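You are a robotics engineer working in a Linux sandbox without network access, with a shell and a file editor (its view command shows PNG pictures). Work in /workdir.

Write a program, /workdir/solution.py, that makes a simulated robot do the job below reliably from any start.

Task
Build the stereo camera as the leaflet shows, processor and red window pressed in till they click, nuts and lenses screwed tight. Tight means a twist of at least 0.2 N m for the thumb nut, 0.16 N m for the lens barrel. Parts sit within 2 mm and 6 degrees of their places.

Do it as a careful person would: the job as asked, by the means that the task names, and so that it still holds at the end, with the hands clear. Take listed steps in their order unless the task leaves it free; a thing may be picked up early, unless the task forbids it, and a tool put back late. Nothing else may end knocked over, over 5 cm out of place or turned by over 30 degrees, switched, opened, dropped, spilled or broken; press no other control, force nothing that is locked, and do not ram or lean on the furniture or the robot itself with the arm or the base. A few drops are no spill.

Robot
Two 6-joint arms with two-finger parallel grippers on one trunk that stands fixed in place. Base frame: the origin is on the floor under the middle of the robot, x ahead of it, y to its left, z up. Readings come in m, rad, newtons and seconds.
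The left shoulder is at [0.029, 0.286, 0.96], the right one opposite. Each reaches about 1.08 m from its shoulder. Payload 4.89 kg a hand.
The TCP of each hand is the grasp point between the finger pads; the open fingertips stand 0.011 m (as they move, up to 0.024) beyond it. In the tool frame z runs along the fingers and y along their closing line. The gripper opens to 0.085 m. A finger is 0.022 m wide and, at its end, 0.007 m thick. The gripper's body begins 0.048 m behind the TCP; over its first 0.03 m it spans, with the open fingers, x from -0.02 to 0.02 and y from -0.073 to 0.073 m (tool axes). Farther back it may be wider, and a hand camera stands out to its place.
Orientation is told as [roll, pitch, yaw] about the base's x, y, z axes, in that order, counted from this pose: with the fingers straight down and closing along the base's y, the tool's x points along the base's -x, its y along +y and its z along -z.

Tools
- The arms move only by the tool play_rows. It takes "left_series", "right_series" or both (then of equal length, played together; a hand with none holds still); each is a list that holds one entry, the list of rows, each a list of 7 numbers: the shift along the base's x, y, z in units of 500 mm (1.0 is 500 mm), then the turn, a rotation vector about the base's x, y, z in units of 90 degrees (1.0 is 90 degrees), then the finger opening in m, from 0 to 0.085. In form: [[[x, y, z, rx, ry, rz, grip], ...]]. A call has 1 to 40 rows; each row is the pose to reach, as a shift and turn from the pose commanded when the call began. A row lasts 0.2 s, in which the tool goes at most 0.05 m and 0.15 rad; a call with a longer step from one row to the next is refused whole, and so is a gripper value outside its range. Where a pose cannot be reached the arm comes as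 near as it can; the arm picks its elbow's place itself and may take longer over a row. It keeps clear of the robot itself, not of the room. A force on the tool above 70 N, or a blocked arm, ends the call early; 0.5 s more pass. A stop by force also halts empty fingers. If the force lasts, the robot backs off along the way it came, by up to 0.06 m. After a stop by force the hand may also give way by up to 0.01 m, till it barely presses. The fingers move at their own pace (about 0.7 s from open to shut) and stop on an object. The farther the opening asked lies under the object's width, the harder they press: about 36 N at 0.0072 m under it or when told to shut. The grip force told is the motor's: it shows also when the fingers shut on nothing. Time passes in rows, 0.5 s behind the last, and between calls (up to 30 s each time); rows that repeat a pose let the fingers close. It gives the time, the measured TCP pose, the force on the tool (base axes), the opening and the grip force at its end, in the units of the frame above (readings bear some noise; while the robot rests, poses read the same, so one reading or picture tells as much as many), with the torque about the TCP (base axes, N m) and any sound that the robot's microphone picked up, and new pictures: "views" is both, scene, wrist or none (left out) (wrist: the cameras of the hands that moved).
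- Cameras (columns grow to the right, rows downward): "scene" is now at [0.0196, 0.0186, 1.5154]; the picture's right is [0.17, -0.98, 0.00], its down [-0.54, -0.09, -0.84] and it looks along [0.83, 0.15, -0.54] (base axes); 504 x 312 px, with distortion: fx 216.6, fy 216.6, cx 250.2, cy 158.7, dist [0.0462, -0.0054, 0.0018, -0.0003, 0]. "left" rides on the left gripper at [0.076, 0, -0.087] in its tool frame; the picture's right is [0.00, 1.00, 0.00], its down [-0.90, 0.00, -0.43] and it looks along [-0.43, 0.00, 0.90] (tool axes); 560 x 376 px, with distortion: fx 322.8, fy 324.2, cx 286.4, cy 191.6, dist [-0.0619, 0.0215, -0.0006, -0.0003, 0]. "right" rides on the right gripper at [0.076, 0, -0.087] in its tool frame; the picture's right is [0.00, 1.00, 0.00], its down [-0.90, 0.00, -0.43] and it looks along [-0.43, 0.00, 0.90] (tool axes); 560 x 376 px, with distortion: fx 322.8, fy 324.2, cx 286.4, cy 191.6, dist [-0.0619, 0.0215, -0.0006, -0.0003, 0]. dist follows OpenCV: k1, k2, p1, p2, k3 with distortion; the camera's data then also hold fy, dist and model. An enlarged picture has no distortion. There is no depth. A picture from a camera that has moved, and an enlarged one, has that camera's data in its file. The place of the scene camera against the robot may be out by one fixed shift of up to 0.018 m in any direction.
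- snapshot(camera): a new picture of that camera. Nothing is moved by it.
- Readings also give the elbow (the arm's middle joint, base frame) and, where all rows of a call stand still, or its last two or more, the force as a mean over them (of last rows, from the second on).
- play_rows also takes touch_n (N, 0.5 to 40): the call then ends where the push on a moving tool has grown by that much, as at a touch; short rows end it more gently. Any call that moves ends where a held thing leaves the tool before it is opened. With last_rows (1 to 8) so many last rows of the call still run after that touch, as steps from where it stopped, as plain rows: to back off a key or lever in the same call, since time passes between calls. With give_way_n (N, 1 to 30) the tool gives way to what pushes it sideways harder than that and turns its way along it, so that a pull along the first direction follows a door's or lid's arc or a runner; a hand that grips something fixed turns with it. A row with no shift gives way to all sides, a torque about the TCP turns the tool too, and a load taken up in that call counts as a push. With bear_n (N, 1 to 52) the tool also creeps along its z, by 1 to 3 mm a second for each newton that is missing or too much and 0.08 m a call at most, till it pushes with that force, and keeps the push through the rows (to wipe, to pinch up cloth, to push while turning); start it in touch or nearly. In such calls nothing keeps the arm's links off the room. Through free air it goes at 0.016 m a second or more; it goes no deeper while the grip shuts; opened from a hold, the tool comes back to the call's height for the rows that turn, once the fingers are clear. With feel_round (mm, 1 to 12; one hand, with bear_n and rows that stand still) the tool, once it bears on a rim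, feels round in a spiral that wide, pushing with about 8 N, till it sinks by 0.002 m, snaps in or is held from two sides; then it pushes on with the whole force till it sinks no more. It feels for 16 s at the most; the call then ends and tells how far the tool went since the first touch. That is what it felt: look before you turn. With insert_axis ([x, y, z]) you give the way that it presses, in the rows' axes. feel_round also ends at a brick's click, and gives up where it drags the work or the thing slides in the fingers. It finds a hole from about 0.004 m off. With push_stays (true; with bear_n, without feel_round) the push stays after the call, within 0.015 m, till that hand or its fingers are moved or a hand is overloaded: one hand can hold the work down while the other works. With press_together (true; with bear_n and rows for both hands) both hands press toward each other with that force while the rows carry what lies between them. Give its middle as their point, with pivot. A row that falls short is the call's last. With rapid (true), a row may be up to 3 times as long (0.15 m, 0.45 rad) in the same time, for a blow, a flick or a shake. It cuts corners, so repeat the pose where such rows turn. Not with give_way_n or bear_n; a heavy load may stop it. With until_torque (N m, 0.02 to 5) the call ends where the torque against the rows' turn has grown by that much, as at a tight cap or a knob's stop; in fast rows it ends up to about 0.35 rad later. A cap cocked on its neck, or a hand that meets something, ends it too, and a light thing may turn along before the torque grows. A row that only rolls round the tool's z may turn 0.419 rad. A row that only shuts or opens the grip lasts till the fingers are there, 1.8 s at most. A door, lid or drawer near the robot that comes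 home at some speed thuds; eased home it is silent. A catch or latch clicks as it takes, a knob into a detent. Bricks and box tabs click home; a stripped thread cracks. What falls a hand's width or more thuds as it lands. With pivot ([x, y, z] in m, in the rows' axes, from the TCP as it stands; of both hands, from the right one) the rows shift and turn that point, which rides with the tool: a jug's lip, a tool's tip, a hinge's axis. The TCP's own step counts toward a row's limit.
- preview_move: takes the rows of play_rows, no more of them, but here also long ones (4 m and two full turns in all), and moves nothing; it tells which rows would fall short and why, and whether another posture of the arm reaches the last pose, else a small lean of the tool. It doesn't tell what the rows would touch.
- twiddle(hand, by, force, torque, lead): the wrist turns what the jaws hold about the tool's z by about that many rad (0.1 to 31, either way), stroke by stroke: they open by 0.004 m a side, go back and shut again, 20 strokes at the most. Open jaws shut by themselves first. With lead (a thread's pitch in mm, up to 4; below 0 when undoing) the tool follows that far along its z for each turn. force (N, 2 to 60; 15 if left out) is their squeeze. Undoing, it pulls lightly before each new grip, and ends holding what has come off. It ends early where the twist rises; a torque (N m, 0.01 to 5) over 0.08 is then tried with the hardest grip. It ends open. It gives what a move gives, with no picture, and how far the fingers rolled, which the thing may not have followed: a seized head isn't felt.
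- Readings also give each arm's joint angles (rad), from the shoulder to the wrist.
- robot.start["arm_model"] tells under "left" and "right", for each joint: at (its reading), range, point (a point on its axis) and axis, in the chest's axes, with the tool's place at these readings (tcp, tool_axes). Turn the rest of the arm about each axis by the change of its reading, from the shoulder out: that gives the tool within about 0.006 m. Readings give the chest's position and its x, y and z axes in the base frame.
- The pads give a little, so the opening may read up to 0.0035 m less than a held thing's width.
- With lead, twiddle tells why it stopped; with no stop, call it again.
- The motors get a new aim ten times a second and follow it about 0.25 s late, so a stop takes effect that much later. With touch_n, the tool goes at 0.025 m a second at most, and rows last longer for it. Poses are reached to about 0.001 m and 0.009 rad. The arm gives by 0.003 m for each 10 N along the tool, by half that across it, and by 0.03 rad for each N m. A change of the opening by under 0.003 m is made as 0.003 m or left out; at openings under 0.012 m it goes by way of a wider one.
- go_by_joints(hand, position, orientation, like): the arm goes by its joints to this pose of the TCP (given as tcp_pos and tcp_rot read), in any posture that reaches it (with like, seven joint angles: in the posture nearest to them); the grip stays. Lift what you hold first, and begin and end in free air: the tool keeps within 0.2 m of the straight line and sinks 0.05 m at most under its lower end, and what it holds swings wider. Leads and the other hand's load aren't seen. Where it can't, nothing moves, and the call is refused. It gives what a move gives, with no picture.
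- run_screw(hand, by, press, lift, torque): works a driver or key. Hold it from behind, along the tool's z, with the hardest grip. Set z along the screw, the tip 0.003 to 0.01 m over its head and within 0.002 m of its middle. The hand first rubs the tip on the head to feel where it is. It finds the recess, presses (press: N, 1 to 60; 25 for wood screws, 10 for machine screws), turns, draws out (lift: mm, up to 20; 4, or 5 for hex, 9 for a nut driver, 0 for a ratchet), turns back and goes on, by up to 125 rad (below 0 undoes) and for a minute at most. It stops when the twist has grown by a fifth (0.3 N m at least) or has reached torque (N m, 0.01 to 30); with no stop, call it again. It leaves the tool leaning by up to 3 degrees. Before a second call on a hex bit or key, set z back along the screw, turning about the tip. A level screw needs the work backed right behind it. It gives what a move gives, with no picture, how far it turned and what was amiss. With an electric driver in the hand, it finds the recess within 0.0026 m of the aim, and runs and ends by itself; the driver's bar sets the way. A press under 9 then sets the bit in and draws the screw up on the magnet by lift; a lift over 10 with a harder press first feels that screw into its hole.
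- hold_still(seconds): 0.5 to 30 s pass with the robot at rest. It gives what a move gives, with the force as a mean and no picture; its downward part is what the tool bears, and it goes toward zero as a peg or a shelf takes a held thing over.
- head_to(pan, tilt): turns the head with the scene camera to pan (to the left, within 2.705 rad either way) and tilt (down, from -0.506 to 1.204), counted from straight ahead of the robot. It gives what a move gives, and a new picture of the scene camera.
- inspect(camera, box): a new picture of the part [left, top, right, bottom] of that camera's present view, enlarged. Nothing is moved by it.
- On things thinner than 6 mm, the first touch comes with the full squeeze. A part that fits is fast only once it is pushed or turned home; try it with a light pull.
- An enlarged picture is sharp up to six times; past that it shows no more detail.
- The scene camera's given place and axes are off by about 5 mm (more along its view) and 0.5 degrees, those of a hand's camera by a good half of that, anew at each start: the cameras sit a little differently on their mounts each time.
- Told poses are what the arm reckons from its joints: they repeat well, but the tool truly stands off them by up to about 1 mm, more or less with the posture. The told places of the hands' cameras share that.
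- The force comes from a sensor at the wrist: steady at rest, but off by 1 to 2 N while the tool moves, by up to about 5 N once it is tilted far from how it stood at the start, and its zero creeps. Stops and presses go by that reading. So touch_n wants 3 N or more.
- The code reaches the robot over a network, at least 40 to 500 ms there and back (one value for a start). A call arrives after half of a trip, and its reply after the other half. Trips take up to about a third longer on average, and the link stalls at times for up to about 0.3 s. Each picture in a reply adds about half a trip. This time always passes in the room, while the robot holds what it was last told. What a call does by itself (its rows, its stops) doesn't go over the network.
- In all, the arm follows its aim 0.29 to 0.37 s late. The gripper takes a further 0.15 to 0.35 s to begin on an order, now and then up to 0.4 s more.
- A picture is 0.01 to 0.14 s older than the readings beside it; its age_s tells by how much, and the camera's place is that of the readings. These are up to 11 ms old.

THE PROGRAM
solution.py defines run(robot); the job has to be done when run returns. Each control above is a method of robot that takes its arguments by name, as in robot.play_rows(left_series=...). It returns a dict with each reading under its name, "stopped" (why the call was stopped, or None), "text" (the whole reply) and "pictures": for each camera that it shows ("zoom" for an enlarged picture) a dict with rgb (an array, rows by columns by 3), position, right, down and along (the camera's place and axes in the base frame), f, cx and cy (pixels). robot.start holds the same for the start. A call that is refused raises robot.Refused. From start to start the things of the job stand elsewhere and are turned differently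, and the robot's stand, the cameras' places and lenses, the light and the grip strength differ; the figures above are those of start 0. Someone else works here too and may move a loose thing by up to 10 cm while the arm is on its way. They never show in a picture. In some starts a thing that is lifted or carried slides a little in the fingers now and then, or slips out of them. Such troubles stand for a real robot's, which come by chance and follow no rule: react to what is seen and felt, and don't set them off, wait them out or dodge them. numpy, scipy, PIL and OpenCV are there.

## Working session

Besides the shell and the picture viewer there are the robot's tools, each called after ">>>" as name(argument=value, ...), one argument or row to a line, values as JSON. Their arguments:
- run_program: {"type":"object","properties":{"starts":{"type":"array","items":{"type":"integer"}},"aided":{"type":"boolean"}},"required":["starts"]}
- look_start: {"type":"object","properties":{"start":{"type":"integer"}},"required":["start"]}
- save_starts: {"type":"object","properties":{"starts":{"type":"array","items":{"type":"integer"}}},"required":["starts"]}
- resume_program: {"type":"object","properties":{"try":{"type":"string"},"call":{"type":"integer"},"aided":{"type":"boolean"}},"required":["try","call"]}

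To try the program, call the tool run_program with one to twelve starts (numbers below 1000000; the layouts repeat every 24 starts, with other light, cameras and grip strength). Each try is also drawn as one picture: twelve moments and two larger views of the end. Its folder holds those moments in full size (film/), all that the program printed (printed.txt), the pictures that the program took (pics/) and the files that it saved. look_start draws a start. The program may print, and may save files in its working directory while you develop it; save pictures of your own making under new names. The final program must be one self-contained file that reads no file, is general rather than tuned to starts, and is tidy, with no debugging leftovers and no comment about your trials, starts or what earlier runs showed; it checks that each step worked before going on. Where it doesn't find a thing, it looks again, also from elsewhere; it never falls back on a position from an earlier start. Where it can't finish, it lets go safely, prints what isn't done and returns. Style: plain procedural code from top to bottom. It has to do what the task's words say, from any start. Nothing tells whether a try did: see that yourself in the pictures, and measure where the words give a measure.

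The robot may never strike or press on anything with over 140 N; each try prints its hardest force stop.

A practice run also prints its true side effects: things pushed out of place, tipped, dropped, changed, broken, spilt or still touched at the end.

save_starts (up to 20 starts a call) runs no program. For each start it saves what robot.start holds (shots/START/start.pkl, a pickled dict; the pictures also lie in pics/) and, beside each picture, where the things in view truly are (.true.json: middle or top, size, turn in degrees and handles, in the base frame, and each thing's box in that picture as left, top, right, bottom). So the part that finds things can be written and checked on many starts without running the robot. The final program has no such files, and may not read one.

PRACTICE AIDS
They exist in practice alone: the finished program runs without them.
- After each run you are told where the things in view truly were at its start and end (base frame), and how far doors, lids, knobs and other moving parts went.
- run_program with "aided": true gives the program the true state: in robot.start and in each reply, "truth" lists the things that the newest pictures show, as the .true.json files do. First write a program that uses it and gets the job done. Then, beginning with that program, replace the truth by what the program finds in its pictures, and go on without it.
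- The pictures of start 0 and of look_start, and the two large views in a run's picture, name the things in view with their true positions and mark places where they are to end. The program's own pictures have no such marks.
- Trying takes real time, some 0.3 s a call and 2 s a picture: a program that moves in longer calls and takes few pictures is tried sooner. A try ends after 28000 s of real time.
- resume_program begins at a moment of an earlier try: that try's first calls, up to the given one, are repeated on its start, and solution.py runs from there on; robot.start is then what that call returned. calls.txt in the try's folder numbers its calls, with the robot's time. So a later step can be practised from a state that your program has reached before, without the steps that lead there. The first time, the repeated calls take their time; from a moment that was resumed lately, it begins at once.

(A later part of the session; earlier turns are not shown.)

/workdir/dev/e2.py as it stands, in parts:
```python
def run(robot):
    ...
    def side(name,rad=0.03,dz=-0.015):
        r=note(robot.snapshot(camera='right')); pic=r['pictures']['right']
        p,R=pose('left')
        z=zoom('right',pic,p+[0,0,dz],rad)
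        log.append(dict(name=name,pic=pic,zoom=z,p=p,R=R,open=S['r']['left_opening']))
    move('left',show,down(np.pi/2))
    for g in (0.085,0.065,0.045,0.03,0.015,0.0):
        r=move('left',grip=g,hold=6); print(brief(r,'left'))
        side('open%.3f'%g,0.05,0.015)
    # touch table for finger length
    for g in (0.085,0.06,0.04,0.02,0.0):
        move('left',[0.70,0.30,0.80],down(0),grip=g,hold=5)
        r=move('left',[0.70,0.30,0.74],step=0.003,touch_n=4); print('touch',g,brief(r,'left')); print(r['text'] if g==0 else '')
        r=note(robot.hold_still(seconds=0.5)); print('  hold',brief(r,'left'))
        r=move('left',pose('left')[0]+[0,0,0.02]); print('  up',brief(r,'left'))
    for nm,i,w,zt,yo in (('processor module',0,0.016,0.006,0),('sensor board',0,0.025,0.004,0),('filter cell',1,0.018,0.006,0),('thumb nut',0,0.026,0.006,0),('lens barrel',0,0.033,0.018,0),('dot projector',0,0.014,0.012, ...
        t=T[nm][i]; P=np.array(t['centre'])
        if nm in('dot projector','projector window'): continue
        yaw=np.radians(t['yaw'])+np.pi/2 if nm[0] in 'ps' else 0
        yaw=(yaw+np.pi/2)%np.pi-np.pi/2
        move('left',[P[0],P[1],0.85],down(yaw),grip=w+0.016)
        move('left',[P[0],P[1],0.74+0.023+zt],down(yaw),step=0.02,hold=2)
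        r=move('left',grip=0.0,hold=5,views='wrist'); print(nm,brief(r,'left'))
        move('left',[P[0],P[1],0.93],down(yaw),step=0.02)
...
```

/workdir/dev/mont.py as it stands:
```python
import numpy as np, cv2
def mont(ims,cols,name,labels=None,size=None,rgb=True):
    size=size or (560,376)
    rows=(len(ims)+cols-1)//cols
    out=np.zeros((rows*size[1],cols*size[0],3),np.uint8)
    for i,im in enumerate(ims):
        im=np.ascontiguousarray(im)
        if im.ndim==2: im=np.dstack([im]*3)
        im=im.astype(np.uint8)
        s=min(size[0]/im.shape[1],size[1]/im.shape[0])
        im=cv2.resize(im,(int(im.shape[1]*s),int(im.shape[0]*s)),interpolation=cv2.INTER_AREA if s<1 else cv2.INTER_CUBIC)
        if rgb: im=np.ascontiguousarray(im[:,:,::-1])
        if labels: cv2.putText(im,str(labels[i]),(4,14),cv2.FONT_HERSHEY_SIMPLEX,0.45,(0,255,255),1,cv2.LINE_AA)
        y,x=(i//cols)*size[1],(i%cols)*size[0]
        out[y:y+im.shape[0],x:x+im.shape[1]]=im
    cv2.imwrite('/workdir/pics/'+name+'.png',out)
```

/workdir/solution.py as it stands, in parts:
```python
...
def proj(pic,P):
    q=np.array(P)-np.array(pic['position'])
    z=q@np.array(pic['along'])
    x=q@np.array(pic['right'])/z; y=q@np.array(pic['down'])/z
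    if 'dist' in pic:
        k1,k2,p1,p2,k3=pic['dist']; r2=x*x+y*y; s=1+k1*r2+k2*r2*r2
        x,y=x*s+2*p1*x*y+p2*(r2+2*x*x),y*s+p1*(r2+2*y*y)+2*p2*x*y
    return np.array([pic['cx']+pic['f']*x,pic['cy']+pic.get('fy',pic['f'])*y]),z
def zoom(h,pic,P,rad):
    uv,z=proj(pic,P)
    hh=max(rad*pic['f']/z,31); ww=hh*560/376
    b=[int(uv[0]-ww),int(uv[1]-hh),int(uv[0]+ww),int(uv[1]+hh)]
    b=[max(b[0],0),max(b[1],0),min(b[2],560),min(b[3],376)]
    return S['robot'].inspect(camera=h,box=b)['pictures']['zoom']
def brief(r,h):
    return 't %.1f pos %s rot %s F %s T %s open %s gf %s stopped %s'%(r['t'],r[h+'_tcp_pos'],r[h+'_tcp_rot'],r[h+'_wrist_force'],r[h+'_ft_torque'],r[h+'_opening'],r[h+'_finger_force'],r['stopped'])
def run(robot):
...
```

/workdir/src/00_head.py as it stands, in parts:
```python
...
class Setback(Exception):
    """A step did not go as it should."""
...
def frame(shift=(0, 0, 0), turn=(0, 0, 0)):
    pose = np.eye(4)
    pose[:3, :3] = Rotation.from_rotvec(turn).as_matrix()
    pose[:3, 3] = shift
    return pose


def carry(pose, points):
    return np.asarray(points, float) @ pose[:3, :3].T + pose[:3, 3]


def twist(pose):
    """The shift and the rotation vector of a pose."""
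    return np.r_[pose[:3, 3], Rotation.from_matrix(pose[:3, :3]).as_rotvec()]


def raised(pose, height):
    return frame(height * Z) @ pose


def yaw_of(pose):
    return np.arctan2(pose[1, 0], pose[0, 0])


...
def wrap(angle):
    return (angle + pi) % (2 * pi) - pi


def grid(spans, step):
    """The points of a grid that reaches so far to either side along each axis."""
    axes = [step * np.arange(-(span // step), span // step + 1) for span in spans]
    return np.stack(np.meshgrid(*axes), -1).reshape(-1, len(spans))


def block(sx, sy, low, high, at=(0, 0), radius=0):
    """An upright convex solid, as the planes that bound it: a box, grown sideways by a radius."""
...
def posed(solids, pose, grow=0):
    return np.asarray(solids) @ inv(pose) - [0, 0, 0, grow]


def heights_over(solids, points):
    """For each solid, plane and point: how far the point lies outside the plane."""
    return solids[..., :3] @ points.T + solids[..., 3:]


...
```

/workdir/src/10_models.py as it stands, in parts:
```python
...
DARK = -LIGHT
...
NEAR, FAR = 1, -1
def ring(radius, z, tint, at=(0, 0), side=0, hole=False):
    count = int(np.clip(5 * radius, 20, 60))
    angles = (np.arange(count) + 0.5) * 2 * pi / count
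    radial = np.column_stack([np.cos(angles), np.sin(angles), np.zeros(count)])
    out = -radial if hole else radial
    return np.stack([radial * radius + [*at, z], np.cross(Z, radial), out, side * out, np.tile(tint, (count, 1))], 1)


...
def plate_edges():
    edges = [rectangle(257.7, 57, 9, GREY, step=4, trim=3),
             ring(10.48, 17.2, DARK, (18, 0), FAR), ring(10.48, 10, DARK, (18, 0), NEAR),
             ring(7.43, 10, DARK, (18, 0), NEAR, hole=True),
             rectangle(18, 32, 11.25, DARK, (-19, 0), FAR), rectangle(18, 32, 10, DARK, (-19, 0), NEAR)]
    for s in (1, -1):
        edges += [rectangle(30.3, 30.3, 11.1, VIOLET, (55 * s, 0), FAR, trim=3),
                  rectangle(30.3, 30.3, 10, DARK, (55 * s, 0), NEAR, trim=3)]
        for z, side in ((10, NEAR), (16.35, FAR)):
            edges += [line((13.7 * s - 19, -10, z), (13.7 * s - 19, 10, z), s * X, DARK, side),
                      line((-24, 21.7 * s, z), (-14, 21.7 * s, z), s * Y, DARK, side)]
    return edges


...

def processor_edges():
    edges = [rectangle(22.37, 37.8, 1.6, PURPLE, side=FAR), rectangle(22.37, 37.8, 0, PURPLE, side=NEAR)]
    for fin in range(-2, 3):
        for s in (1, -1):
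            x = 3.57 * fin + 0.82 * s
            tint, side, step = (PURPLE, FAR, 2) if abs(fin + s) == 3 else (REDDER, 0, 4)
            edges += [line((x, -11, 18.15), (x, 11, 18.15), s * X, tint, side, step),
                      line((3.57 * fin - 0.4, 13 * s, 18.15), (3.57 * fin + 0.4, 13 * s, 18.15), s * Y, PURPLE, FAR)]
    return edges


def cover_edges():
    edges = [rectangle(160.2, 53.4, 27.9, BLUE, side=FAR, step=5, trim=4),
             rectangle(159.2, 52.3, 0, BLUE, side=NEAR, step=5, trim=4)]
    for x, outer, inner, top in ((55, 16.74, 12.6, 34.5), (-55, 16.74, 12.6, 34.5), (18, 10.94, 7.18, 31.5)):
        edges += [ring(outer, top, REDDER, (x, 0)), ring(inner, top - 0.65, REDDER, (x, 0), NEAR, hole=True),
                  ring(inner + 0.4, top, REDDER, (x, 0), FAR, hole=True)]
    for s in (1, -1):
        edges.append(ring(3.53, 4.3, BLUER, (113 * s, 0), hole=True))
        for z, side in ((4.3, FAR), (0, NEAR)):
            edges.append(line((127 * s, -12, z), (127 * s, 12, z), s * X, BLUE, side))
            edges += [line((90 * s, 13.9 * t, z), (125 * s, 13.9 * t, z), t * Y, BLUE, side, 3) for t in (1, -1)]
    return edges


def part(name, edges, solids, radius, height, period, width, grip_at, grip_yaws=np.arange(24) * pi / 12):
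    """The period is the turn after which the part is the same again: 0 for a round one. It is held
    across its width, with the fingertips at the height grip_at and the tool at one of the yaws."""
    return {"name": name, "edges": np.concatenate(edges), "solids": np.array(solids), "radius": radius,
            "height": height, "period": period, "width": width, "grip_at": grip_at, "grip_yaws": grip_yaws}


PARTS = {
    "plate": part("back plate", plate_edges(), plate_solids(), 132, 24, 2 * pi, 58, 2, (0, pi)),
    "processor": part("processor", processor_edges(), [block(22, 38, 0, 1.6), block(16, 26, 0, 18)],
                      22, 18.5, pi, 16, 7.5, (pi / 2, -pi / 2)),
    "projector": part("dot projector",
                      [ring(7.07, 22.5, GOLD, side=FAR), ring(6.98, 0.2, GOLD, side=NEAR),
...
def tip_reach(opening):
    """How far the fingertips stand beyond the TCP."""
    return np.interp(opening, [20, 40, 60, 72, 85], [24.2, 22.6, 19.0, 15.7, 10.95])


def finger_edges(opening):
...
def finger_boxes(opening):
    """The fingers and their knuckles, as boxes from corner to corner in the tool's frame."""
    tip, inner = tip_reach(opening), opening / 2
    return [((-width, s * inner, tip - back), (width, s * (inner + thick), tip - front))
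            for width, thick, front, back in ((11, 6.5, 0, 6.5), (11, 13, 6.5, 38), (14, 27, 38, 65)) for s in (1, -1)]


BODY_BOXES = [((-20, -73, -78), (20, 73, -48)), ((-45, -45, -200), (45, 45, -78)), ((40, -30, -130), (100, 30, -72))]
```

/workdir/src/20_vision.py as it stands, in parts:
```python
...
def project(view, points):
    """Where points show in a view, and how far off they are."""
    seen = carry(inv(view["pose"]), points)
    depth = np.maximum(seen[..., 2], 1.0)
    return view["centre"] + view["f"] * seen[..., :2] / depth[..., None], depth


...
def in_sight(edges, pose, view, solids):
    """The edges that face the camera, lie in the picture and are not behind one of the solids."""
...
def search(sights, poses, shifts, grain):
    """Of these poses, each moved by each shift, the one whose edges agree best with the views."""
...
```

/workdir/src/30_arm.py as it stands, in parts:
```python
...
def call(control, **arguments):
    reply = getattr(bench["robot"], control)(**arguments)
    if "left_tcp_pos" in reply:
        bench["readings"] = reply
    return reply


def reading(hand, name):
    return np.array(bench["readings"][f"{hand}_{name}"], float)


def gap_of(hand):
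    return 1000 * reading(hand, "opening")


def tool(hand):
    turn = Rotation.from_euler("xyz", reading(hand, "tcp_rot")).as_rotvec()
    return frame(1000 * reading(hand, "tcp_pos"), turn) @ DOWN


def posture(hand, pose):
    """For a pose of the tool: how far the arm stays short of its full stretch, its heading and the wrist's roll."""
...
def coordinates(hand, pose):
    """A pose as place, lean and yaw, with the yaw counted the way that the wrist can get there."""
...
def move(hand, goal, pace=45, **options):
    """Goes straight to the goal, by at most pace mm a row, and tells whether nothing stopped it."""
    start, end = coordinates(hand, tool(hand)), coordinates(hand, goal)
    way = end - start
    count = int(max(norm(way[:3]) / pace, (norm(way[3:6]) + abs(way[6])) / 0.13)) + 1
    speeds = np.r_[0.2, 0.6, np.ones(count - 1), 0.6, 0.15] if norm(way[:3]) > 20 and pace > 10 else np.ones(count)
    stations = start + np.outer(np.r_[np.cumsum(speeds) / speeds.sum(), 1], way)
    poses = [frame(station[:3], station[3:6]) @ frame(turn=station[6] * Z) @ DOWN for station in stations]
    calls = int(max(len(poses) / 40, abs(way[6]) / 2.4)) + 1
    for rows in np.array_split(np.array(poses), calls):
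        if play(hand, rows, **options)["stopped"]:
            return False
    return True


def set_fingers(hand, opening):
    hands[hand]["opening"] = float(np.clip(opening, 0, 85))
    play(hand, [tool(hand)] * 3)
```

```bash
cd /workdir && python3 - <<'E'
s=open('src/10_models.py').read()
s=s.replace('''             ring(7.43, 10, DARK, (18, 0), NEAR, hole=True),
''','').replace('top - 0.65','top - 0.6')
open('src/10_models.py','w').write(s)
s=open('src/30_arm.py').read()
s=s.replace('''        bench["readings"] = reply
''','''        bench["readings"] = reply
        for hand, state in hands.items():
            if state["load"]:
                state["load"]["pose"] = tool(hand) @ state["in_hand"]
''')
s=s.replace('''np.r_[0.2, 0.6, np.ones(count - 1), 0.6, 0.15] if norm(way[:3]) > 20 and pace > 10 else np.ones(count)''','''np.r_[0.25, 0.6, np.ones(count - 1), 0.5, 0.15] if count > 1 and pace > 10 else np.ones(count)''')
open('src/30_arm.py','w').write(s)
E
cat > src/40_look.py <<'E'
# ---------------------------------------------------------------- Looking closely

def camera_of(hand):
    return {"pose": tool(hand) @ hands[hand]["mount"], "f": hands[hand]["f"], "centre": hands[hand]["centre"]}


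def zoom(hand, point, radius):
    """An enlarged view from the hand's camera that shows at least the radius around the point."""
    camera, size = camera_of(hand), hands[hand]["size"]
    at, depth = project(camera, point)
    half = size * np.clip(radius * camera["f"] / depth / size[1], 1 / 12, 1 / 2)
    at = np.clip(at, half, size - half)
    picture = call("inspect", camera=hand, box=[int(edge) for edge in (*at - half, *at + half)])["pictures"]["zoom"]
    return {"image": cv2.GaussianBlur(picture["rgb"].astype(np.float32), (0, 0), 0.8), "pose": camera["pose"],
            "f": picture["f"], "centre": np.array([picture["cx"], picture["cy"]])}


def calibrate(hand):
    """Finds how the camera really sits on the hand, from where it sees the open fingers."""
    pose, edges = tool(hand), finger_edges(gap_of(hand))
    views = [zoom(hand, carry(pose, (0, 46 * s, -8)), 24) for s in (1, -1)]
    sights = [(view, in_sight(edges, pose, view, np.zeros((0, 1, 4)))) for view in views]
    shifts = grid((8, 8, 16), 1) @ views[0]["pose"][:3, :3].T
    seen = search([(view, edges[::2]) for view, edges in sights], [pose], shifts, 1)
    seen, share = fit(sights, seen, (10, 10, 10, 0.01, 0.01, 0.01), seen)
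    if share < 0.7:
        raise Setback(f"the {hand} camera does not show the fingers clearly")
    hands[hand]["mount"] = inv(seen) @ views[0]["pose"]


def solids_around(*but):
    solids = [posed(PARTS[thing["kind"]]["solids"], thing["pose"]) for thing in things
              if not any(thing is other for other in but)]
    return np.concatenate([np.zeros((0, 18, 4)), *solids])


def sighting(hand, thing, pose, view):
    """The view, with those edges of the thing that it should show."""
    model = PARTS[thing["kind"]]
    fingers = [block(abs(b[0] - a[0]), abs(b[1] - a[1]), a[2], b[2], ((a[0] + b[0]) / 2, (a[1] + b[1]) / 2))
               for a, b in finger_boxes(gap_of(hand))]
    solids = [posed(model["solids"], pose, -0.7), posed(solids_around(thing), np.eye(4), 1.2),
              posed(fingers, tool(hand), 0.7)]
    return view, in_sight(model["edges"], pose, view, np.concatenate(solids))


def measure(hand, thing, views, slack, span=0, swing=0):
    """Fits the thing's pose to the views, after a search of span mm and swing rad around where it is expected.
    Gives the pose and the share of the edges that bear it out."""
    pose = thing["pose"]
    for grain in (2, 1, 0):
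        sights = [sighting(hand, thing, pose, view) for view in views]
        sights = [(view, edges) for view, edges in sights if len(edges) > 5]
        if not sights:
            return pose, 0
        if grain and span > 2 * (grain - 1):
            step = grain / max(norm(edges[:, 0, :2], axis=1).max() for _, edges in sights)
            poses = [pose @ frame(turn=turn * Z) for turn in grid([swing], step)]
            pose = search([(view, edges[::grain]) for view, edges in sights], poses, grid((span, span, 0), grain), grain)
            span, swing = min(span, 2), min(swing, step)
    return fit(sights, pose, slack, pose)


E
cat > src/50_plan.py <<'E'
# ---------------------------------------------------------------- Choosing hand, hold and way

FINGER_ROOM = 16    # how much wider than a part the fingers come down around it
RELEASE_ROOM = 6    # and how much wider they open to let go of it


def box_points(boxes, step):
    return np.concatenate([np.stack(np.meshgrid(*(np.linspace(a, b, int(abs(b - a) / step) + 2)
                                                  for a, b in zip(*box))), -1).reshape(-1, 3) for box in boxes])


def gaps(points, solids):
    """How far each solid lies from the nearest of the points."""
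    return heights_over(solids, points).max(1).min(1)


def strain(hand, pose, opening, solids):
    """How awkward a pose of the tool is: infinite where the arm can't take it or the hand would touch something."""
    slack, _, roll = posture(hand, pose)
    slack = min(slack, posture(hand, raised(pose, 60))[0])
    if slack < 4 or abs(roll) > 2.85:
        return np.inf
    boxes = finger_boxes(opening)
    points = carry(pose, np.vstack([box_points(boxes[:2], 4), box_points(boxes[2:], 8), box_points(BODY_BOXES, 15)]))
    points = points[points[:, 2] < bench["table"] + 90]
    room = gaps(points, solids[gaps(pose[None, :3, 3], solids) < 150])
    if np.any(room < 0.5) or points[:, 2].min() < bench["table"] + 1:
        return np.inf
    return 0.5 * abs(roll) + 20 / slack + np.sum(6 / (room[room < 12] + 2) - 6 / 14)


def holds(kind, lean=0.0):
    """The poses of the tool, in the part's frame, with which it can hold the part."""
    model = PARTS[kind]
    fingertip = frame((-7 * np.sign(lean), 0, tip_reach(model["width"]))) @ DOWN
    height = model["grip_at"] + 4 * np.sin(abs(lean))
    return [frame(height * Z, yaw * Z) @ frame(turn=lean * Y) @ fingertip for yaw in model["grip_yaws"]]


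def alike(kind, pose):
    """The poses in which the part is the same as in this one."""
    return [pose @ frame(turn=turn * Z) for turn in np.arange(0, 2 * pi - 0.01, PARTS[kind]["period"] or pi / 12)]


def best_way(thing, start, goal):
    """The least awkward way to take the thing from start to goal with one hand: (cost, hand, hold, goal)."""
    kind, solids, ways = thing["kind"], solids_around(thing), []
    width = PARTS[kind]["width"]
    for hand in SIDES:
        takes = sorted(((strain(hand, start @ hold, width + FINGER_ROOM, solids), hold) for hold in holds(kind)),
                       key=lambda take: take[0])
        for cost, hold in takes[:4 if PARTS[kind]["period"] == 0 else None]:
            if cost < np.inf:
                ways += [(cost + strain(hand, end @ hold, width + RELEASE_ROOM, solids)
                          + 0.15 * abs(coordinates(hand, end @ hold) - coordinates(hand, start @ hold))[6],
                          hand, hold, end) for end in alike(kind, goal)]
    return min(ways, key=lambda way: way[0], default=(np.inf, None, None, None))


def clear_height(hand, goal):
    """The height of the TCP at which the hand and its load pass over all that is on the way to the goal."""
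    start, load = tool(hand), hands[hand]["load"]
    way = np.linspace(start[:2, 3], goal[:2, 3], 30)
    reach = max(70, PARTS[load["kind"]]["radius"] + 25 if load else 0)
    tops = [thing["pose"][2, 3] + PARTS[thing["kind"]]["height"] for thing in things if thing is not load
            and norm(way - thing["pose"][:2, 3], axis=1).min() < reach + PARTS[thing["kind"]]["radius"]]
    hang = start[2, 3] - load["pose"][2, 3] if load else 25
    return max(tops + [bench["table"] + 10]) + hang + (12 if load else 30)


def go(hand, goal, pace=45):
    """A move through free air, which nothing should stop."""
    if not move(hand, goal, pace):
        raise Setback(f"the {hand} arm was stopped: {bench['readings']['stopped']}")


def travel(hand, goal):
    """Goes up, across and down to the goal, after the other arm has made room."""
    other = next(side for side in SIDES if side != hand)
    if hands[other]["out"]:
        park(other)
    hands[hand]["out"] = True
    cross(hand, goal)


def cross(hand, goal):
    start, level = tool(hand), clear_height(hand, goal)
    pace = 30 if hands[hand]["load"] else 45
    if start[2, 3] < level - 1:
        go(hand, raised(start, level - start[2, 3]), pace)
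    if goal[2, 3] < level - 1:
        go(hand, raised(goal, level - goal[2, 3]), pace)
    go(hand, goal, pace)


def park(hand):
    cross(hand, frame((470, 430 * SIDES[hand], bench["table"] + 230)) @ DOWN)
    hands[hand]["out"] = False


E
cat > dev/x1.py <<'E'
# experiment harness: truth for the rough places
import pickle
KINDS={PARTS[k]['name']:k for k in PARTS}; KINDS['processor module']='processor'; KINDS['projector window']='window'
np.set_printoptions(suppress=True,linewidth=200,precision=2)
SHOT=[0]
def overlay(name,view,edges,pose):
    im=(255*(np.clip(view['image'],0,255)/255)**0.75).astype(np.uint8)
    im=cv2.resize(im,None,fx=1.5,fy=1.5,interpolation=cv2.INTER_CUBIC)
    for p in project(view,carry(pose,edges[:,0]))[0]: cv2.circle(im,tuple(((p+0.5)*24-8).astype(int)),18,(255,255,0),-1,cv2.LINE_AA,4)
    cv2.imwrite('v%03d_%s.jpg'%(SHOT[0],name),im[:,:,::-1]); SHOT[0]+=1
_measure=measure
LOG=[]
def measure(hand,thing,views,slack,span=0,swing=0):
    pose,share=_measure(hand,thing,views,slack,span,swing)
    d=twist(inv(thing['pose'])@pose)
    print('   see',SHOT[0],thing['kind'],'share %.2f'%share,'d',d[:3],np.degrees(d[3:]),'z %.2f'%pose[2,3])
    for v in views:
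        e=sighting(hand,thing,pose,v)[1]; overlay(thing['kind'],v,e,pose)
        LOG.append(dict(kind=thing['kind'],hand=hand,view=dict(v,image=v['image'].round().astype(np.uint8)),pose=pose,tool=tool(hand),gap=gap_of(hand),edges=e))
    return pose,share
def st(hand):
    r=bench['readings']
    return 't %.0f p %s F %s T %s gap %.1f %s'%(r['t'],tool(hand)[:3,3],reading(hand,'wrist_force'),reading(hand,'ft_torque'),gap_of(hand),(r['stopped'] or '')[:90])
def extra():
    t=bench['readings']['text']; return t[t.index('head pan'):].split('\n',1)[-1][:600]
def setup(robot):
    bench.update(robot=robot,readings=robot.start,table=740.)
    for hand in SIDES:
        pic=robot.start['pictures'][hand]
        cam=np.eye(4); cam[:3,:3]=Rotation.from_matrix(np.column_stack([pic['right'],pic['down'],pic['along']])).as_matrix(); cam[:3,3]=1000*pic['position']
        hands[hand]=dict(load=None,opening=85,out=True,mount=inv(tool(hand))@cam,f=pic['f'],centre=np.array([pic['cx'],pic['cy']]),size=np.array(pic['rgb'].shape[1::-1]),
            shoulder=1000*(np.array(robot.start['chest position'])+robot.start['arm_model'][hand]['point'][0]))
    for hand in SIDES: park(hand)
    for hand in SIDES:
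        travel(hand,frame((680,300*SIDES[hand],950))@DOWN); calibrate(hand)
    park('right')
    truth=call('snapshot',camera='scene')['truth']
    for t in truth:
        if t['name'] in KINDS and abs(t['centre'][1])<0.56: things.append(dict(kind=KINDS[t['name']],pose=frame((1000*t['centre'][0],1000*t['centre'][1],740),Z*np.radians(t['yaw'])),seat=None))
    print(len(things),'things')
def locate(hand,thing):
    m=PARTS[thing['kind']]
    v=zoom(hand,carry(thing['pose'],m['height']/2*Z),min(m['radius']+m['height']/4+10,60))
    pose,share=measure(hand,thing,[v],(3,3,0.4,.004,.004,.1 if m['period'] else 1e-4),6,0.1 if m['period'] else 0)
    if share<0.5: raise Setback('not seen')
    thing['pose']=pose
def pick(hand,thing,hold):
    m=PARTS[thing['kind']]
    hands[hand]['opening']=m['width']+FINGER_ROOM
    travel(hand,raised(thing['pose']@hold,m['height']+10))
    locate(hand,thing)
    goal=thing['pose']@hold
    go(hand,raised(goal,m['height']))
    ok=move(hand,goal,4,touch_n=6); print('  at grasp',ok,st(hand),twist(inv(goal)@tool(hand))*[1,1,1,1e3,1e3,1e3])
    set_fingers(hand,0); print('  shut',st(hand),reading(hand,'finger_force'))
    v=zoom(hand,carry(thing['pose'],m['height']/2*Z),min(m['radius']+m['height']/4+3,60))
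    thing['pose'],share=measure(hand,thing,[v],(2,2,0.2,.004,.004,.1 if m['period'] else 1e-4),2,0.03 if m['period'] else 0)
    hands[hand].update(load=thing,in_hand=inv(tool(hand))@thing['pose'])
    print('  in hand',twist(inv(hold)@inv(hands[hand]['in_hand']))*[1,1,1,1e3,1e3,1e3])
def let_go(hand):
    thing=hands[hand]['load']; hands[hand]['load']=None
    set_fingers(hand,PARTS[thing['kind']]['width']+RELEASE_ROOM)
def follow(plate):
    for t in things:
        if t['seat'] is not None: t['pose']=plate['pose']@t['seat']
def first(kind): return next(t for t in things if t['kind']==kind)
def align(hand,thing,seat,rise):
    plate=first('plate'); m=PARTS[thing['kind']]
    cover=first('cover'); base=cover if cover['seat'] is not None else plate
    goal=plate['pose']@seat@inv(hands[hand]['in_hand'])
    if thing['kind']=='cover':
        vs=[]
        travel(hand,frame(plate['pose'][:3,1]*-np.sign(plate['pose'][0,1])*65)@raised(goal,rise+15))
        vs=[zoom(hand,carry(plate['pose'],(0,0,10)),100)]
    else:
        travel(hand,raised(goal,rise+18))
        vs=[zoom(hand,carry(plate['pose']@seat,(0,0,5)),42)]
    pose,share=measure(hand,base,vs,(3,3,0.7,.004,.004,.05),4,0.03)
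    plate['pose']=pose if base is plate else pose@inv(cover['seat']); follow(plate)
    v=zoom(hand,carry(thing['pose'],m['height']/2*Z),min(m['radius']+m['height']/4+3,60))
    pose,share=measure(hand,thing,[v],(2,2,0.3,.01,.01,.1 if m['period'] else 1e-4))
    hands[hand]['in_hand']=inv(tool(hand))@pose; thing['pose']=pose
    target=plate['pose']@seat
    turn=frame(pose[:3,3],Z*(wrap(yaw_of(target)-yaw_of(pose)) if m['period'] else 0))@frame(-pose[:3,3])
    goal=frame(target[:3,3]-pose[:3,3])@turn@tool(hand)
    if thing['kind']=='cover': go(hand,raised(goal,rise+15))
    go(hand,raised(goal,rise+5),4)
    print('  over',st(hand),twist(inv(raised(goal,rise+5))@tool(hand))*[1,1,1,1e3,1e3,1e3])
    return goal
def height(thing): return (inv(first('plate')['pose'])@thing['pose'])[:3,3]
def sink(hand,thing,goal,n=4):
    ok=move(hand,raised(goal,-6),1.2,touch_n=n); print('  touch',st(hand),'part at',height(thing))
def check(hand,thing):
    m=PARTS[thing['kind']]
    go(hand,raised(tool(hand),m['height']+8))
    v=zoom(hand,carry(thing['pose'],m['height']/2*Z),min(m['radius']+m['height']/4+12,60))
    thing['pose'],share=measure(hand,thing,[v],(2,2,1,.02,.02,.1 if m['period'] else 1e-4),2)
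    print('  left at',height(thing))
CALLS=[0]
_call=call
def call(control,**a):
    CALLS[0]+=1
    return _call(control,**a)
def save(name):
    pickle.dump(dict(hands={h:dict(s,load=None if not s['load'] else [i for i,t in enumerate(things) if t is s['load']][0]) for h,s in hands.items()},things=things,call=CALLS[0],table=bench['table']),open('state_%s.pkl'%name,'wb'))
    print('saved',name,'call',CALLS[0])
def restore(robot,blob):
    import base64
    s=pickle.loads(base64.b64decode(blob)); bench.update(robot=robot,readings=robot.start,table=s['table']); things[:]=s['things']; hands.update(s['hands']); CALLS[0]=s['call']
    for h in hands.values():
        if h['load'] is not None: h['load']=things[h['load']]
    if 'left_tcp_pos' not in robot.start: call('hold_still',seconds=0.5)
def bring(kind,x,z,rise):
    plate=first('plate'); seat=frame((x,0,z))
    ways=[(best_way(t,t['pose'],plate['pose']@seat),t) for t in things if t['kind']==kind and t['seat'] is None]
    (cost,hand,hold,end),thing=min(ways,key=lambda w:w[0][0])
    print(kind,x,hand,'cost %.2f'%cost)
    if cost==np.inf: raise Setback('no way')
    seat=inv(plate['pose'])@end
    pick(hand,thing,hold)
    return hand,thing,seat,align(hand,thing,seat,rise)
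E
cat > dev/x1a.py <<'E'
def body(robot):
    setup(robot); plate=first('plate')
    hand,thing,seat,goal=bring('processor',-19,11.25,6)
    save('proc')
    sink(hand,thing,goal); let_go(hand)
    go(hand,raised(tool(hand),20)); set_fingers(hand,0)
    top=raised(tool(hand),thing['pose'][2,3]+18.2+24.3-tool(hand)[2,3])
    go(hand,raised(top,4)); move(hand,raised(top,-3),1.2,touch_n=3); print('  top',st(hand),'top z',tool(hand)[2,3]-24.3-740)
    for i in range(12):
        call('play_rows',**{hand+'_series':[[[0,0,-1/500,0,0,0,0]]*2]}); print('   push',st(hand),extra())
    thing['seat']=seat; go(hand,raised(tool(hand),25)); hands[hand]['opening']=40; check(hand,thing)
    for kind,x,z,rise in (('projector',18,10,8),('board',55,11.1,8),('board',-55,11.1,8),('filter',55,14,11),('filter',-55,14,11),('cover',0,10,28)):
        hand,thing,seat,goal=bring(kind,x,z,rise)
        sink(hand,thing,goal); seat[2,3]=height(thing)[2]; let_go(hand); thing['seat']=seat; check(hand,thing)
        save(kind+str(x))
def run(robot):
    try: body(robot)
    finally: pickle.dump(LOG,open('log.pkl','wb'))
E
cat src/[0-5]*.py dev/x1.py dev/x1a.py > solution.py && python3 - <<'E'
import sys; sys.path.insert(0,'/workdir')
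import json,glob,time,pickle
from solution import *
import solution as S
for s in range(12):
    d={}
    for f in glob.glob(f'shots/{s}/pics/*.true.json'):
        for t in json.load(open(f))['things']: d[(t['name'],tuple(t['centre'][:2]))]=t
    things.clear(); bench['table']=740
    for h in SIDES: hands[h]=dict(shoulder=np.array([60,420*SIDES[h],960.]),load=None)
    for t in d.values():
        if t['name'] in KINDS and abs(t['centre'][1])<0.56: things.append(dict(kind=KINDS[t['name']],pose=frame((1000*t['centre'][0],1000*t['centre'][1],740),Z*np.radians(t['yaw'])),seat=None))
    plate=first('plate'); out=[]; t0=time.time()
    for kind,x,z in (('processor',-19,11.25),('projector',18,10),('board',55,11.1),('board',-55,11.1),('filter',55,18),('filter',-55,18),('cover',0,10),('nut',113,15),('nut',-113,15),('window',18,37.5),('lens',55,38.5),('lens',-55,38.5)):
        seat=frame((x,0,z))
        ways=[(best_way(t,t['pose'],plate['pose']@seat),t) for t in things if t['kind']==kind and t['seat'] is None]
        if not ways: out.append(kind[:4]+':?'); continue
        (cost,hand,hold,end),thing=min(ways,key=lambda w:w[0][0])
        thing['seat']=seat; follow(plate); out.append('%s:%s%.1f'%(kind[:4],(hand or '-')[0],cost))
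    print(s,' '.join(out),'%.1fs'%(time.time()-t0))
E
```

```text
0 proc:l4.1 proj:r6.0 boar:r2.7 boar:l2.4 filt:l3.9 filt:rinf cove:l2.2 nut:r2.2 nut:? wind:rinf lens:l4.0 lens:-inf 2.3s
1 proc:l3.9 proj:l2.6 boar:l1.6 boar:rinf filt:l2.7 filt:-inf cove:-inf nut:r1.6 nut:-inf wind:l2.3 lens:l1.0 lens:l0.4 2.7s
2 proc:l3.2 proj:l2.7 boar:l1.6 boar:l3.1 filt:l2.8 filt:l3.1 cove:l4.3 nut:l1.5 nut:r1.9 wind:l2.2 lens:l0.9 lens:l0.6 3.3s
3 proc:l4.4 proj:l2.6 boar:l1.5 boar:l2.2 filt:l2.6 filt:-inf cove:-inf nut:l1.4 nut:l1.3 wind:rinf lens:l1.0 lens:rinf 3.1s
4 proc:l3.9 proj:l2.2 boar:l1.4 boar:l2.9 filt:l2.7 filt:rinf cove:l2.9 nut:r1.4 nut:l1.3 wind:l2.9 lens:l1.0 lens:-inf 3.7s
5 proc:l4.0 proj:r2.7 boar:l1.2 boar:r2.6 filt:l2.5 filt:l3.4 cove:-inf nut:l1.2 nut:r1.5 wind:l2.1 lens:l0.9 lens:r0.8 3.8s
6 proc:l3.9 proj:r2.3 boar:l1.5 boar:r3.0 filt:l2.7 filt:r3.5 cove:-inf nut:r1.4 nut:l1.4 wind:r2.2 lens:r0.9 lens:l0.7 3.7s
7 proc:l4.2 proj:l1.6 boar:l1.8 boar:rinf filt:l2.4 filt:l2.5 cove:l2.6 nut:l0.9 nut:l1.1 wind:r3.6 lens:-inf lens:-inf 3.1s
8 proc:l3.6 proj:r2.4 boar:l1.3 boar:l2.4 filt:l2.7 filt:-inf cove:-inf nut:l1.5 nut:r1.7 wind:r2.6 lens:l1.0 lens:l0.5 2.7s
9 proc:l3.9 proj:l2.1 boar:l0.9 boar:r2.6 filt:l2.5 filt:l2.8 cove:l3.1 nut:l1.1 nut:l1.2 wind:r2.6 lens:l0.7 lens:-inf 3.6s
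10 proc:l3.7 proj:rinf boar:l1.2 boar:rinf filt:l2.5 filt:l3.4 cove:-inf nut:l3.4 nut:rinf wind:-inf lens:l0.9 lens:l0.5 2.5s
11 proc:l4.0 proj:r2.4 boar:l1.4 boar:r2.3 filt:l2.6 filt:r3.3 cove:r6.2 nut:l1.4 nut:r1.5 wind:? lens:l0.6 lens:r0.6 3.2s
```

>>> run_program(
  starts=[2],
  aided=true,
)

```text
start 2: the program crashed; ended at 106 s after 72 calls; force stops 0; side effects: none; picture: runs/009_start2/film.png
truly, at the start (base frame, m): back plate middle [0.776, 0.258, 0.752], turned 79.0 degrees; sensor board middle [0.678, 0.325, 0.747], turned 118.0 degrees; filter cell middle [0.707, 0.445, 0.747], turned 59.0 degrees; sensor board middle [0.647, -0.24, 0.747], turned 7.0 degrees; filter cell middle [0.654, 0.175, 0.747], turned -49.0 degrees; dot projector middle [0.726, -0.173, 0.752], turned -31.0 degrees; front cover middle [0.911, 0.097, 0.757], turned 88.0 degrees; processor module middle [0.857, 0.429, 0.749], turned -100.0 degrees; thumb nut middle [0.911, 0.327, 0.747], turned 56.0 degrees; thumb nut middle [0.762, -0.217, 0.747], turned 82.0 degrees; projector window middle [0.711, -0.001, 0.748], turned -56.0 degrees; lens barrel middle [0.92, 0.434, 0.756], turned -161.0 degrees; lens barrel middle [0.647, 0.048, 0.756], turned -138.0 degrees
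truly, at the end (base frame, m): back plate middle [0.777, 0.258, 0.752], turned 79.0 degrees; sensor board middle [0.699, 0.318, 0.747], turned 103.0 degrees; filter cell middle [0.707, 0.445, 0.747], turned 59.0 degrees; sensor board middle [0.647, -0.24, 0.747], turned 7.0 degrees; filter cell middle [0.654, 0.175, 0.747], turned -49.0 degrees; front cover middle [0.911, 0.097, 0.757], turned 88.0 degrees; processor module middle [0.773, 0.239, 0.762], turned -101.0 degrees; thumb nut middle [0.911, 0.327, 0.747], turned 56.0 degrees; thumb nut middle [0.762, -0.217, 0.747], turned 82.0 degrees; projector window middle [0.711, -0.001, 0.748], turned -56.0 degrees; lens barrel middle [0.92, 0.434, 0.756], turned -161.0 degrees; lens barrel middle [0.647, 0.048, 0.756], turned -138.0 degrees; wooden sleeve middle [0.815, 0.745, 0.808], turned -90.0 degrees
7  774.6] F [-0.3 -0.2  0. ] T [-0.01 -0.02 -0.02] gap 14.0  21.1
   see 6 projector share 0.94 d [ 0.18 -0.19  0.03] [-0.    0.03  0.  ] z 740.07
  in hand [-0.21 -0.05 -0.33 -0.2   1.09  2.95]
   see 7 plate share 1.00 d [-0.34 -0.43  0.12] [-0.01  0.01  0.07] z 740.29
   see 8 projector share 0.96 d [-0.06  0.    0.04] [0.   0.11 0.  ] z 776.11
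  over t 84 p [780.7 275.9 797.8] F [ 0.   0.1 -0.3] T [-0.01  0.    0.01] gap 14.0  [-0.5  -0.31  0.03 -0.   -0.    0.  ]
  touch t 87 p [780.5 276.  784.6] F [ 0.2  0.4 -0.4] T [-0.07  0.03 -0.01] gap 14.0 stopped in row 14 (left hand): the force on the tool changed by as much as was asked; the  part at [18.46 -0.21  9.77]
   see 9 projector share 1.00 d [-0.24  0.08 -0.08] [-0.    0.11 -0.  ] z 750.03
  left at [18.25 -0.07  9.69]
saved projector18 call 62
board 55 left cost 1.56
   see 10 board share 1.00 d [ 0.19  0.54 -0.11] [ 0.09 -0.05  0.14] z 739.89
  at grasp True t 100 p [677.1 325.5 767.6] F [-0.6  0.   0.5] T [ 0.   -0.07 -0.01] gap 40.8  [ 0.63  0.3   0.1  -0.9  -1.5   1.01]
  shut t 102 p [677.1 325.5 767.7] F [-0.6  0.2  0.6] T [-0.03 -0.06 -0.01] gap 24.8  22.3
   see 11 board share 0.93 d [ 0.04 -0.32  0.07] [-0.    0.02 -0.09] z 739.96
  in hand [ 0.75 -0.01  0.06 -1.03 -1.23 -0.49]
Traceback (most recent call last):
  File "solution.py", line 716, in run
    try: body(robot)
         ~~~~^^^^^^^
  File "solution.py", line 712, in body
    hand,thing,seat,goal=bring(kind,x,z,rise)
                         ~~~~~^^^^^^^^^^^^^^^
  File "solution.py", line 699, in bring
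    return hand,thing,seat,align(hand,thing,seat,rise)
                           ~~~~~^^^^^^^^^^^^^^^^^^^^^^
  File "solution.py", line 654, in align
    travel(hand,raised(goal,rise+18))
    ~~~~~~^^^^^^^^^^^^^^^^^^^^^^^^^^^
  File "solution.py", line 561, in travel
    cross(hand, goal)
    ~~~~~^^^^^^^^^^^^
  File "solution.py", line 570, in cross
    go(hand, raised(goal, level - goal[2, 3]), pace)
    ~~^^^^^^^^^^^^^^^^^^^^^^^^^^^^^^^^^^^^^^^^^^^^^^
  File "solution.py", line 552, in go
    raise Setback(f"the {hand} arm was stopped: {bench['readings']['stopped']}")
<run_path>.Setback: the left arm was stopped: stopped in row 5 (left hand): the held thing left the tool; the commanded pose is now the measured one
```

```bash
cd /workdir && cut -c1-220 runs/009_start2/printed.txt | head -48; ls runs/009_start2; cat > dev/vs.py <<'E'
import sys,glob,cv2
sys.path.insert(0,'/workdir/dev')
from mont import mont
d=sys.argv[1]; fs=sorted(glob.glob(f'/workdir/runs/{d}/v*.jpg'))
sel=sys.argv[2:]
if sel and sel[0].isdigit(): fs=[f for f in fs if str(int(f.split('/v')[-1][:3])) in sel]
elif sel: fs=[f for f in fs if any(s in f.split('/')[-1] for s in sel)]
cols=2 if len(fs)<=4 else 3 if len(fs)<=9 else 4
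mont([cv2.imread(f) for f in fs],cols,'m1',[f.split('/')[-1] for f in fs],size={2:(750,500),3:(560,376),4:(450,300)}[cols],rgb=False)
E
python3 dev/vs.py 009_start2
```

```text
13 things
processor -19 left cost 3.19
   see 0 processor share 0.84 d [-0.45 -0.15  0.01] [-0.    0.05 -0.02] z 740.01
  at grasp True t 26 p [856.8 430.1 772. ] F [-0.7  0.   0.9] T [-0.01 -0.08  0.  ] gap 31.5  [ 0.24  0.63 -0.29 -6.05 -4.07 -0.96]
  shut t 28 p [856.9 430.1 772.1] F [-0.5 -0.2  1.2] T [-0.02 -0.05  0.  ] gap 16.0  21.3
   see 1 processor share 0.55 d [-0.97  0.34 -0.  ] [ 0.    0.02 -0.22] z 740.01
  in hand [ 0.48 -0.31 -0.39 -5.74 -4.03 -4.81]
   see 2 plate share 1.00 d [ 0.3  -0.13  0.18] [-0.03 -0.15 -0.29] z 740.18
   see 3 processor share 0.61 d [0.01 0.01 0.02] [ 0.   -0.04  0.22] z 775.93
  over t 36 p [772.8 239.4 793.8] F [0.7 0.5 0.2] T [-0.09  0.11  0.  ] gap 16.0  [-0.96  0.38  0.66 -0.03  0.06 -4.27]
saved proc call 24
  touch t 39 p [772.  239.4 785.3] F [ 0.3 -0.3  0.7] T [0.   0.05 0.  ] gap 16.0 stopped in row 12 (left hand): the force on the tool changed by as much as was asked; the  part at [-18.76  -0.18  13.1 ]
  top t 47 p [771.8 239.5 796. ] F [0.1 0.2 1.3] T [-0.05  0.01  0.01] gap 0.0 stopped in row 6 (left hand): the force on the tool changed by as much as was asked; the c top z 31.700000000000045
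   push t 48 p [771.9 239.4 795.9] F [-0.1  0.3  3.1] T [-0.06  0.01  0.02] gap 0.0  head pan, tilt: [0.101, 0.782]
   push t 49 p [771.9 239.4 795.8] F [-0.5  0.3  5. ] T [-0.06  0.03  0.01] gap 0.0  head pan, tilt: [0.101, 0.782]
   push t 50 p [772.1 239.3 795.8] F [-0.8  0.5  7.1] T [-0.07  0.07  0.01] gap 0.0  head pan, tilt: [0.101, 0.782]
   push t 51 p [772.2 239.3 795.7] F [-1.7  0.4  9.1] T [-0.03  0.11  0.02] gap 0.0  head pan, tilt: [0.101, 0.782]
   push t 52 p [772.2 239.3 795.7] F [-2.5  0.7 11.2] T [-0.03  0.13  0.03] gap 0.0  head pan, tilt: [0.101, 0.782]
   push t 54 p [772.3 239.3 795.6] F [-3.1  1.  13.5] T [-0.05  0.14  0.01] gap 0.0  head pan, tilt: [0.101, 0.782]
   push t 55 p [772.3 239.2 795.6] F [-3.6  1.1 15.4] T [-0.05  0.17  0.02] gap 0.0  head pan, tilt: [0.101, 0.782]
   push t 56 p [772.3 239.2 795.5] F [-4.4  1.1 17.3] T [-0.04  0.18  0.03] gap 0.0  head pan, tilt: [0.101, 0.782]
   push t 57 p [772.4 239.3 794.6] F [-3.5  1.2 16.8] T [-0.06  0.3   0.01] gap 0.0  heard: snap
   push t 58 p [772.5 239.2 794.6] F [-4.3  1.  19.3] T [0.   0.3  0.01] gap 0.0  head pan, tilt: [0.101, 0.782]
   push t 59 p [772.6 239.2 794.6] F [-4.9  1.2 21.5] T [-0.02  0.33 -0.01] gap 0.0  head pan, tilt: [0.101, 0.782]
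   push t 60 p [772.7 239.2 794.6] F [-5.4  1.3 23.6] T [-0.01  0.36 -0.01] gap 0.0  head pan, tilt: [0.101, 0.782]
   see 4 processor share 0.94 d [-0.09 -0.08 -0.22] [ 0.02  0.5  -0.27] z 753.01
  left at [-18.66  -0.11  12.88]
projector 18 left cost 2.75
   see 5 projector share 1.00 d [ 0.19 -0.21  0.04] [-0.01  0.02 -0.  ] z 740.04
  at grasp True t 72 p [ 726.3 -173.7  774.6] F [-0.5  0.   0.1] T [-0.01 -0.05 -0.01] gap 30.0  [-0.41 -0.24 -0.36 -0.12  1.62  2.95]
  shut t 74 p [ 726.3 -173.7  774.6] F [-0.3 -0.2  0. ] T [-0.01 -0.02 -0.02] gap 14.0  21.1
   see 6 projector share 0.94 d [ 0.18 -0.19  0.03] [-0.    0.03  0.  ] z 740.07
  in hand [-0.21 -0.05 -0.33 -0.2   1.09  2.95]
   see 7 plate share 1.00 d [-0.34 -0.43  0.12] [-0.01  0.01  0.07] z 740.29
   see 8 projector share 0.96 d [-0.06  0.    0.04] [0.   0.11 0.  ] z 776.11
  over t 84 p [780.7 275.9 797.8] F [ 0.   0.1 -0.3] T [-0.01  0.    0.01] gap 14.0  [-0.5  -0.31  0.03 -0.   -0.    0.  ]
  touch t 87 p [780.5 276.  784.6] F [ 0.2  0.4 -0.4] T [-0.07  0.03 -0.01] gap 14.0 stopped in row 14 (left hand): the force on the tool changed by as much as was asked; the  part at [18.46 -0.21  9.77]
   see 9 projector share 1.00 d [-0.24  0.08 -0.08] [-0.    0.11 -0.  ] z 750.03
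  left at [18.25 -0.07  9.69]
saved projector18 call 62
board 55 left cost 1.56
   see 10 board share 1.00 d [ 0.19  0.54 -0.11] [ 0.09 -0.05  0.14] z 739.89
  at grasp True t 100 p [677.1 325.5 767.6] F [-0.6  0.   0.5] T [ 0.   -0.07 -0.01] gap 40.8  [ 0.63  0.3   0.1  -0.9  -1.5   1.01]
  shut t 102 p [677.1 325.5 767.7] F [-0.6  0.2  0.6] T [-0.03 -0.06 -0.01] gap 24.8  22.3
   see 11 board share 0.93 d [ 0.04 -0.32  0.07] [-0.    0.02 -0.09] z 739.96
  in hand [ 0.75 -0.01  0.06 -1.03 -1.23 -0.49]
Traceback (most recent call last):
calls.txt
film
film.png
log.pkl
pics
printed.txt
solution.py
state_proc.pkl
state_projector18.pkl
v000_processor.jpg
v001_processor.jpg
v002_plate.jpg
v003_processor.jpg
v004_processor.jpg
v005_projector.jpg
v006_projector.jpg
v007_plate.jpg
v008_projector.jpg
v009_projector.jpg
v010_board.jpg
v011_board.jpg
```

View /workdir/pics/m1.png

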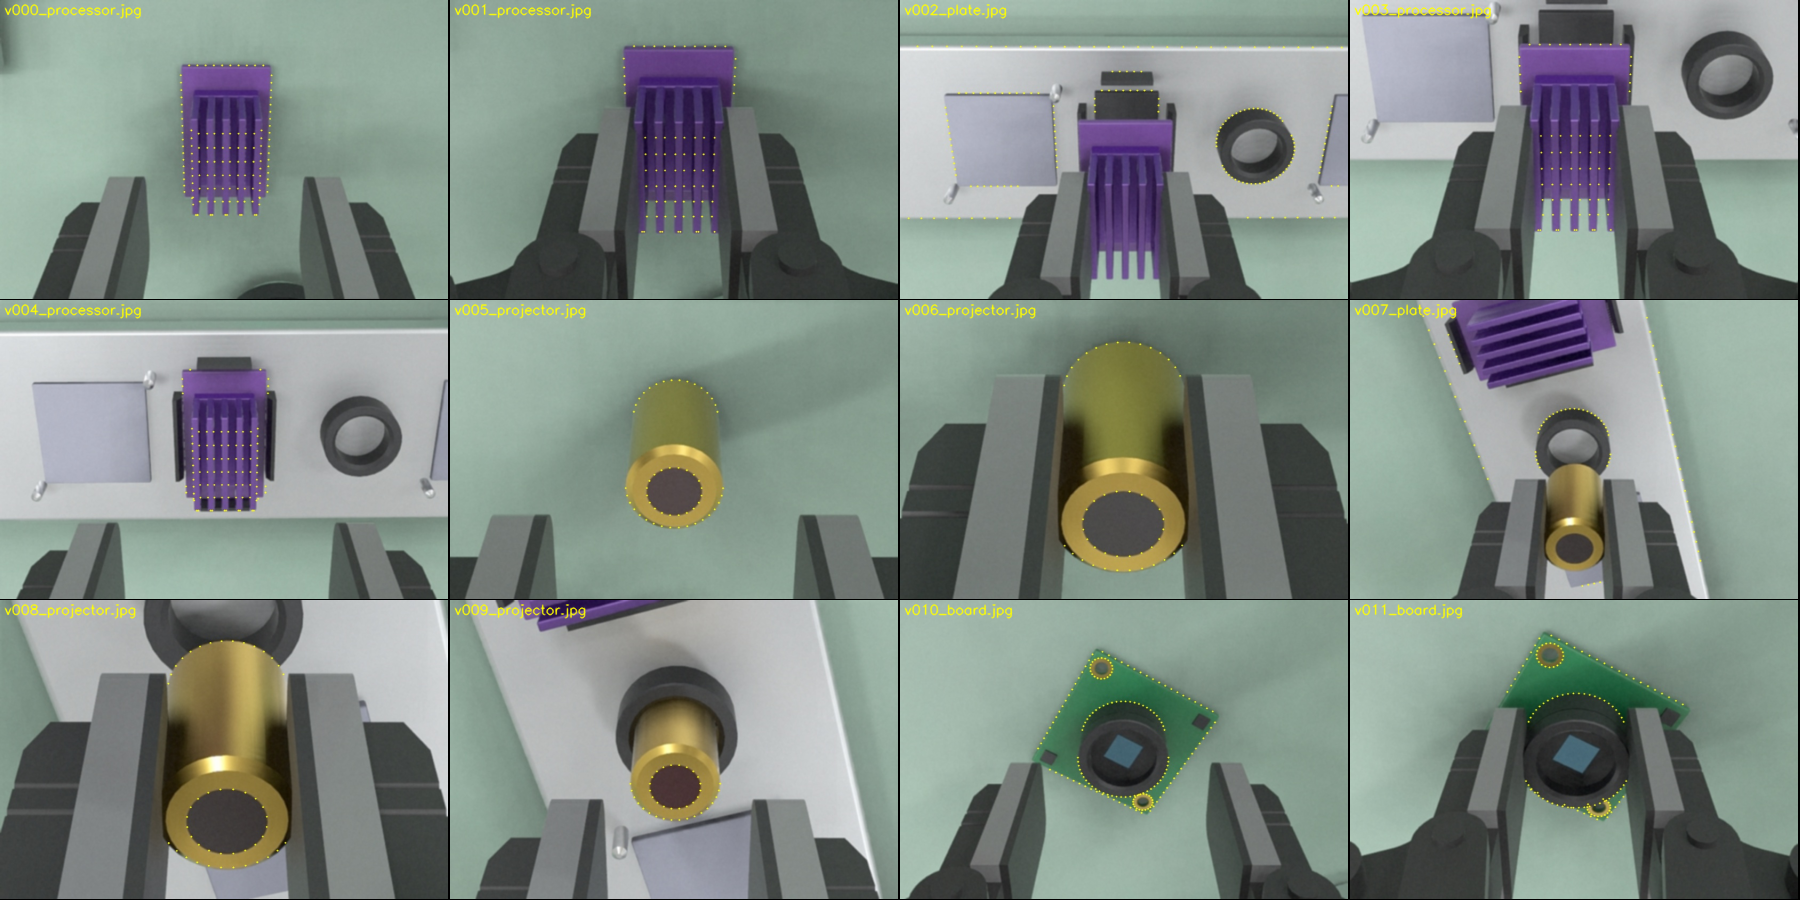

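```bash
cd /workdir && cat > dev/x2.py <<'E'
def run(robot):
    setup(robot)
    rng=np.random.default_rng(0); res={}
    for hand in SIDES:
        travel(hand,frame((700,200*SIDES[hand],850))@DOWN)
        # a stop-free resync: find the commanded pose as the mean of many landings later
        aim=[tool(hand)]
        def pl(poses):
            start=aim[0]
            rows=[[*(p-start)[:3,3]/500,*twist(p@inv(start))[3:]/(pi/2),0.085] for p in poses]
            call('play_rows',**{hand+'_series':[rows]}); aim[0]=poses[-1]
        def err(name):
            t=tool(hand); e=np.r_[(t-aim[0])[:3,3],1000*twist(t@inv(aim[0]))[3:]]; res.setdefault((hand,name),[]).append(e)
        for k in range(10):
            goal=frame((rng.uniform(650,830),SIDES[hand]*rng.uniform(0,300),850),Z*rng.uniform(-1.2,1.2))@DOWN
            a,b=coordinates(hand,aim[0]),coordinates(hand,goal); way=b-a
            n=int(max(norm(way[:3])/45,abs(way[6])/0.13))+1
            sp=np.r_[0.25,0.6,np.ones(n-1),0.5,0.15]
            pl([frame(s[:3],Z*s[6])@DOWN for s in a+np.outer(np.r_[np.cumsum(sp)/sp.sum(),1],way)]); err('long')
            pl([aim[0]]*2); err('wait')
            for name,steps in (('1x3',[3]),('3x2',[2,2,2]),('1x6',[6]),('4x1.2',[1.2]*4),('3x4',[4,4,4]),('updown',[-3,3]),('1x12',[12])):
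                pl([raised(aim[0],-d) for d in np.r_[np.cumsum(steps),sum(steps)]]); err(name)
            pl([frame(rng.uniform(-.6,.6,3)*[1,1,0])@raised(aim[0],-3)]*2); err('side')
    for k,e in res.items():
        e=np.array(e); print(k,'mean',e.mean(0),'sd',e.std(0))
    pickle.dump(res,open('res.pkl','wb'))
E
cat src/[0-5]*.py dev/x1.py dev/x2.py > solution.py
```

```text
(no output)
```

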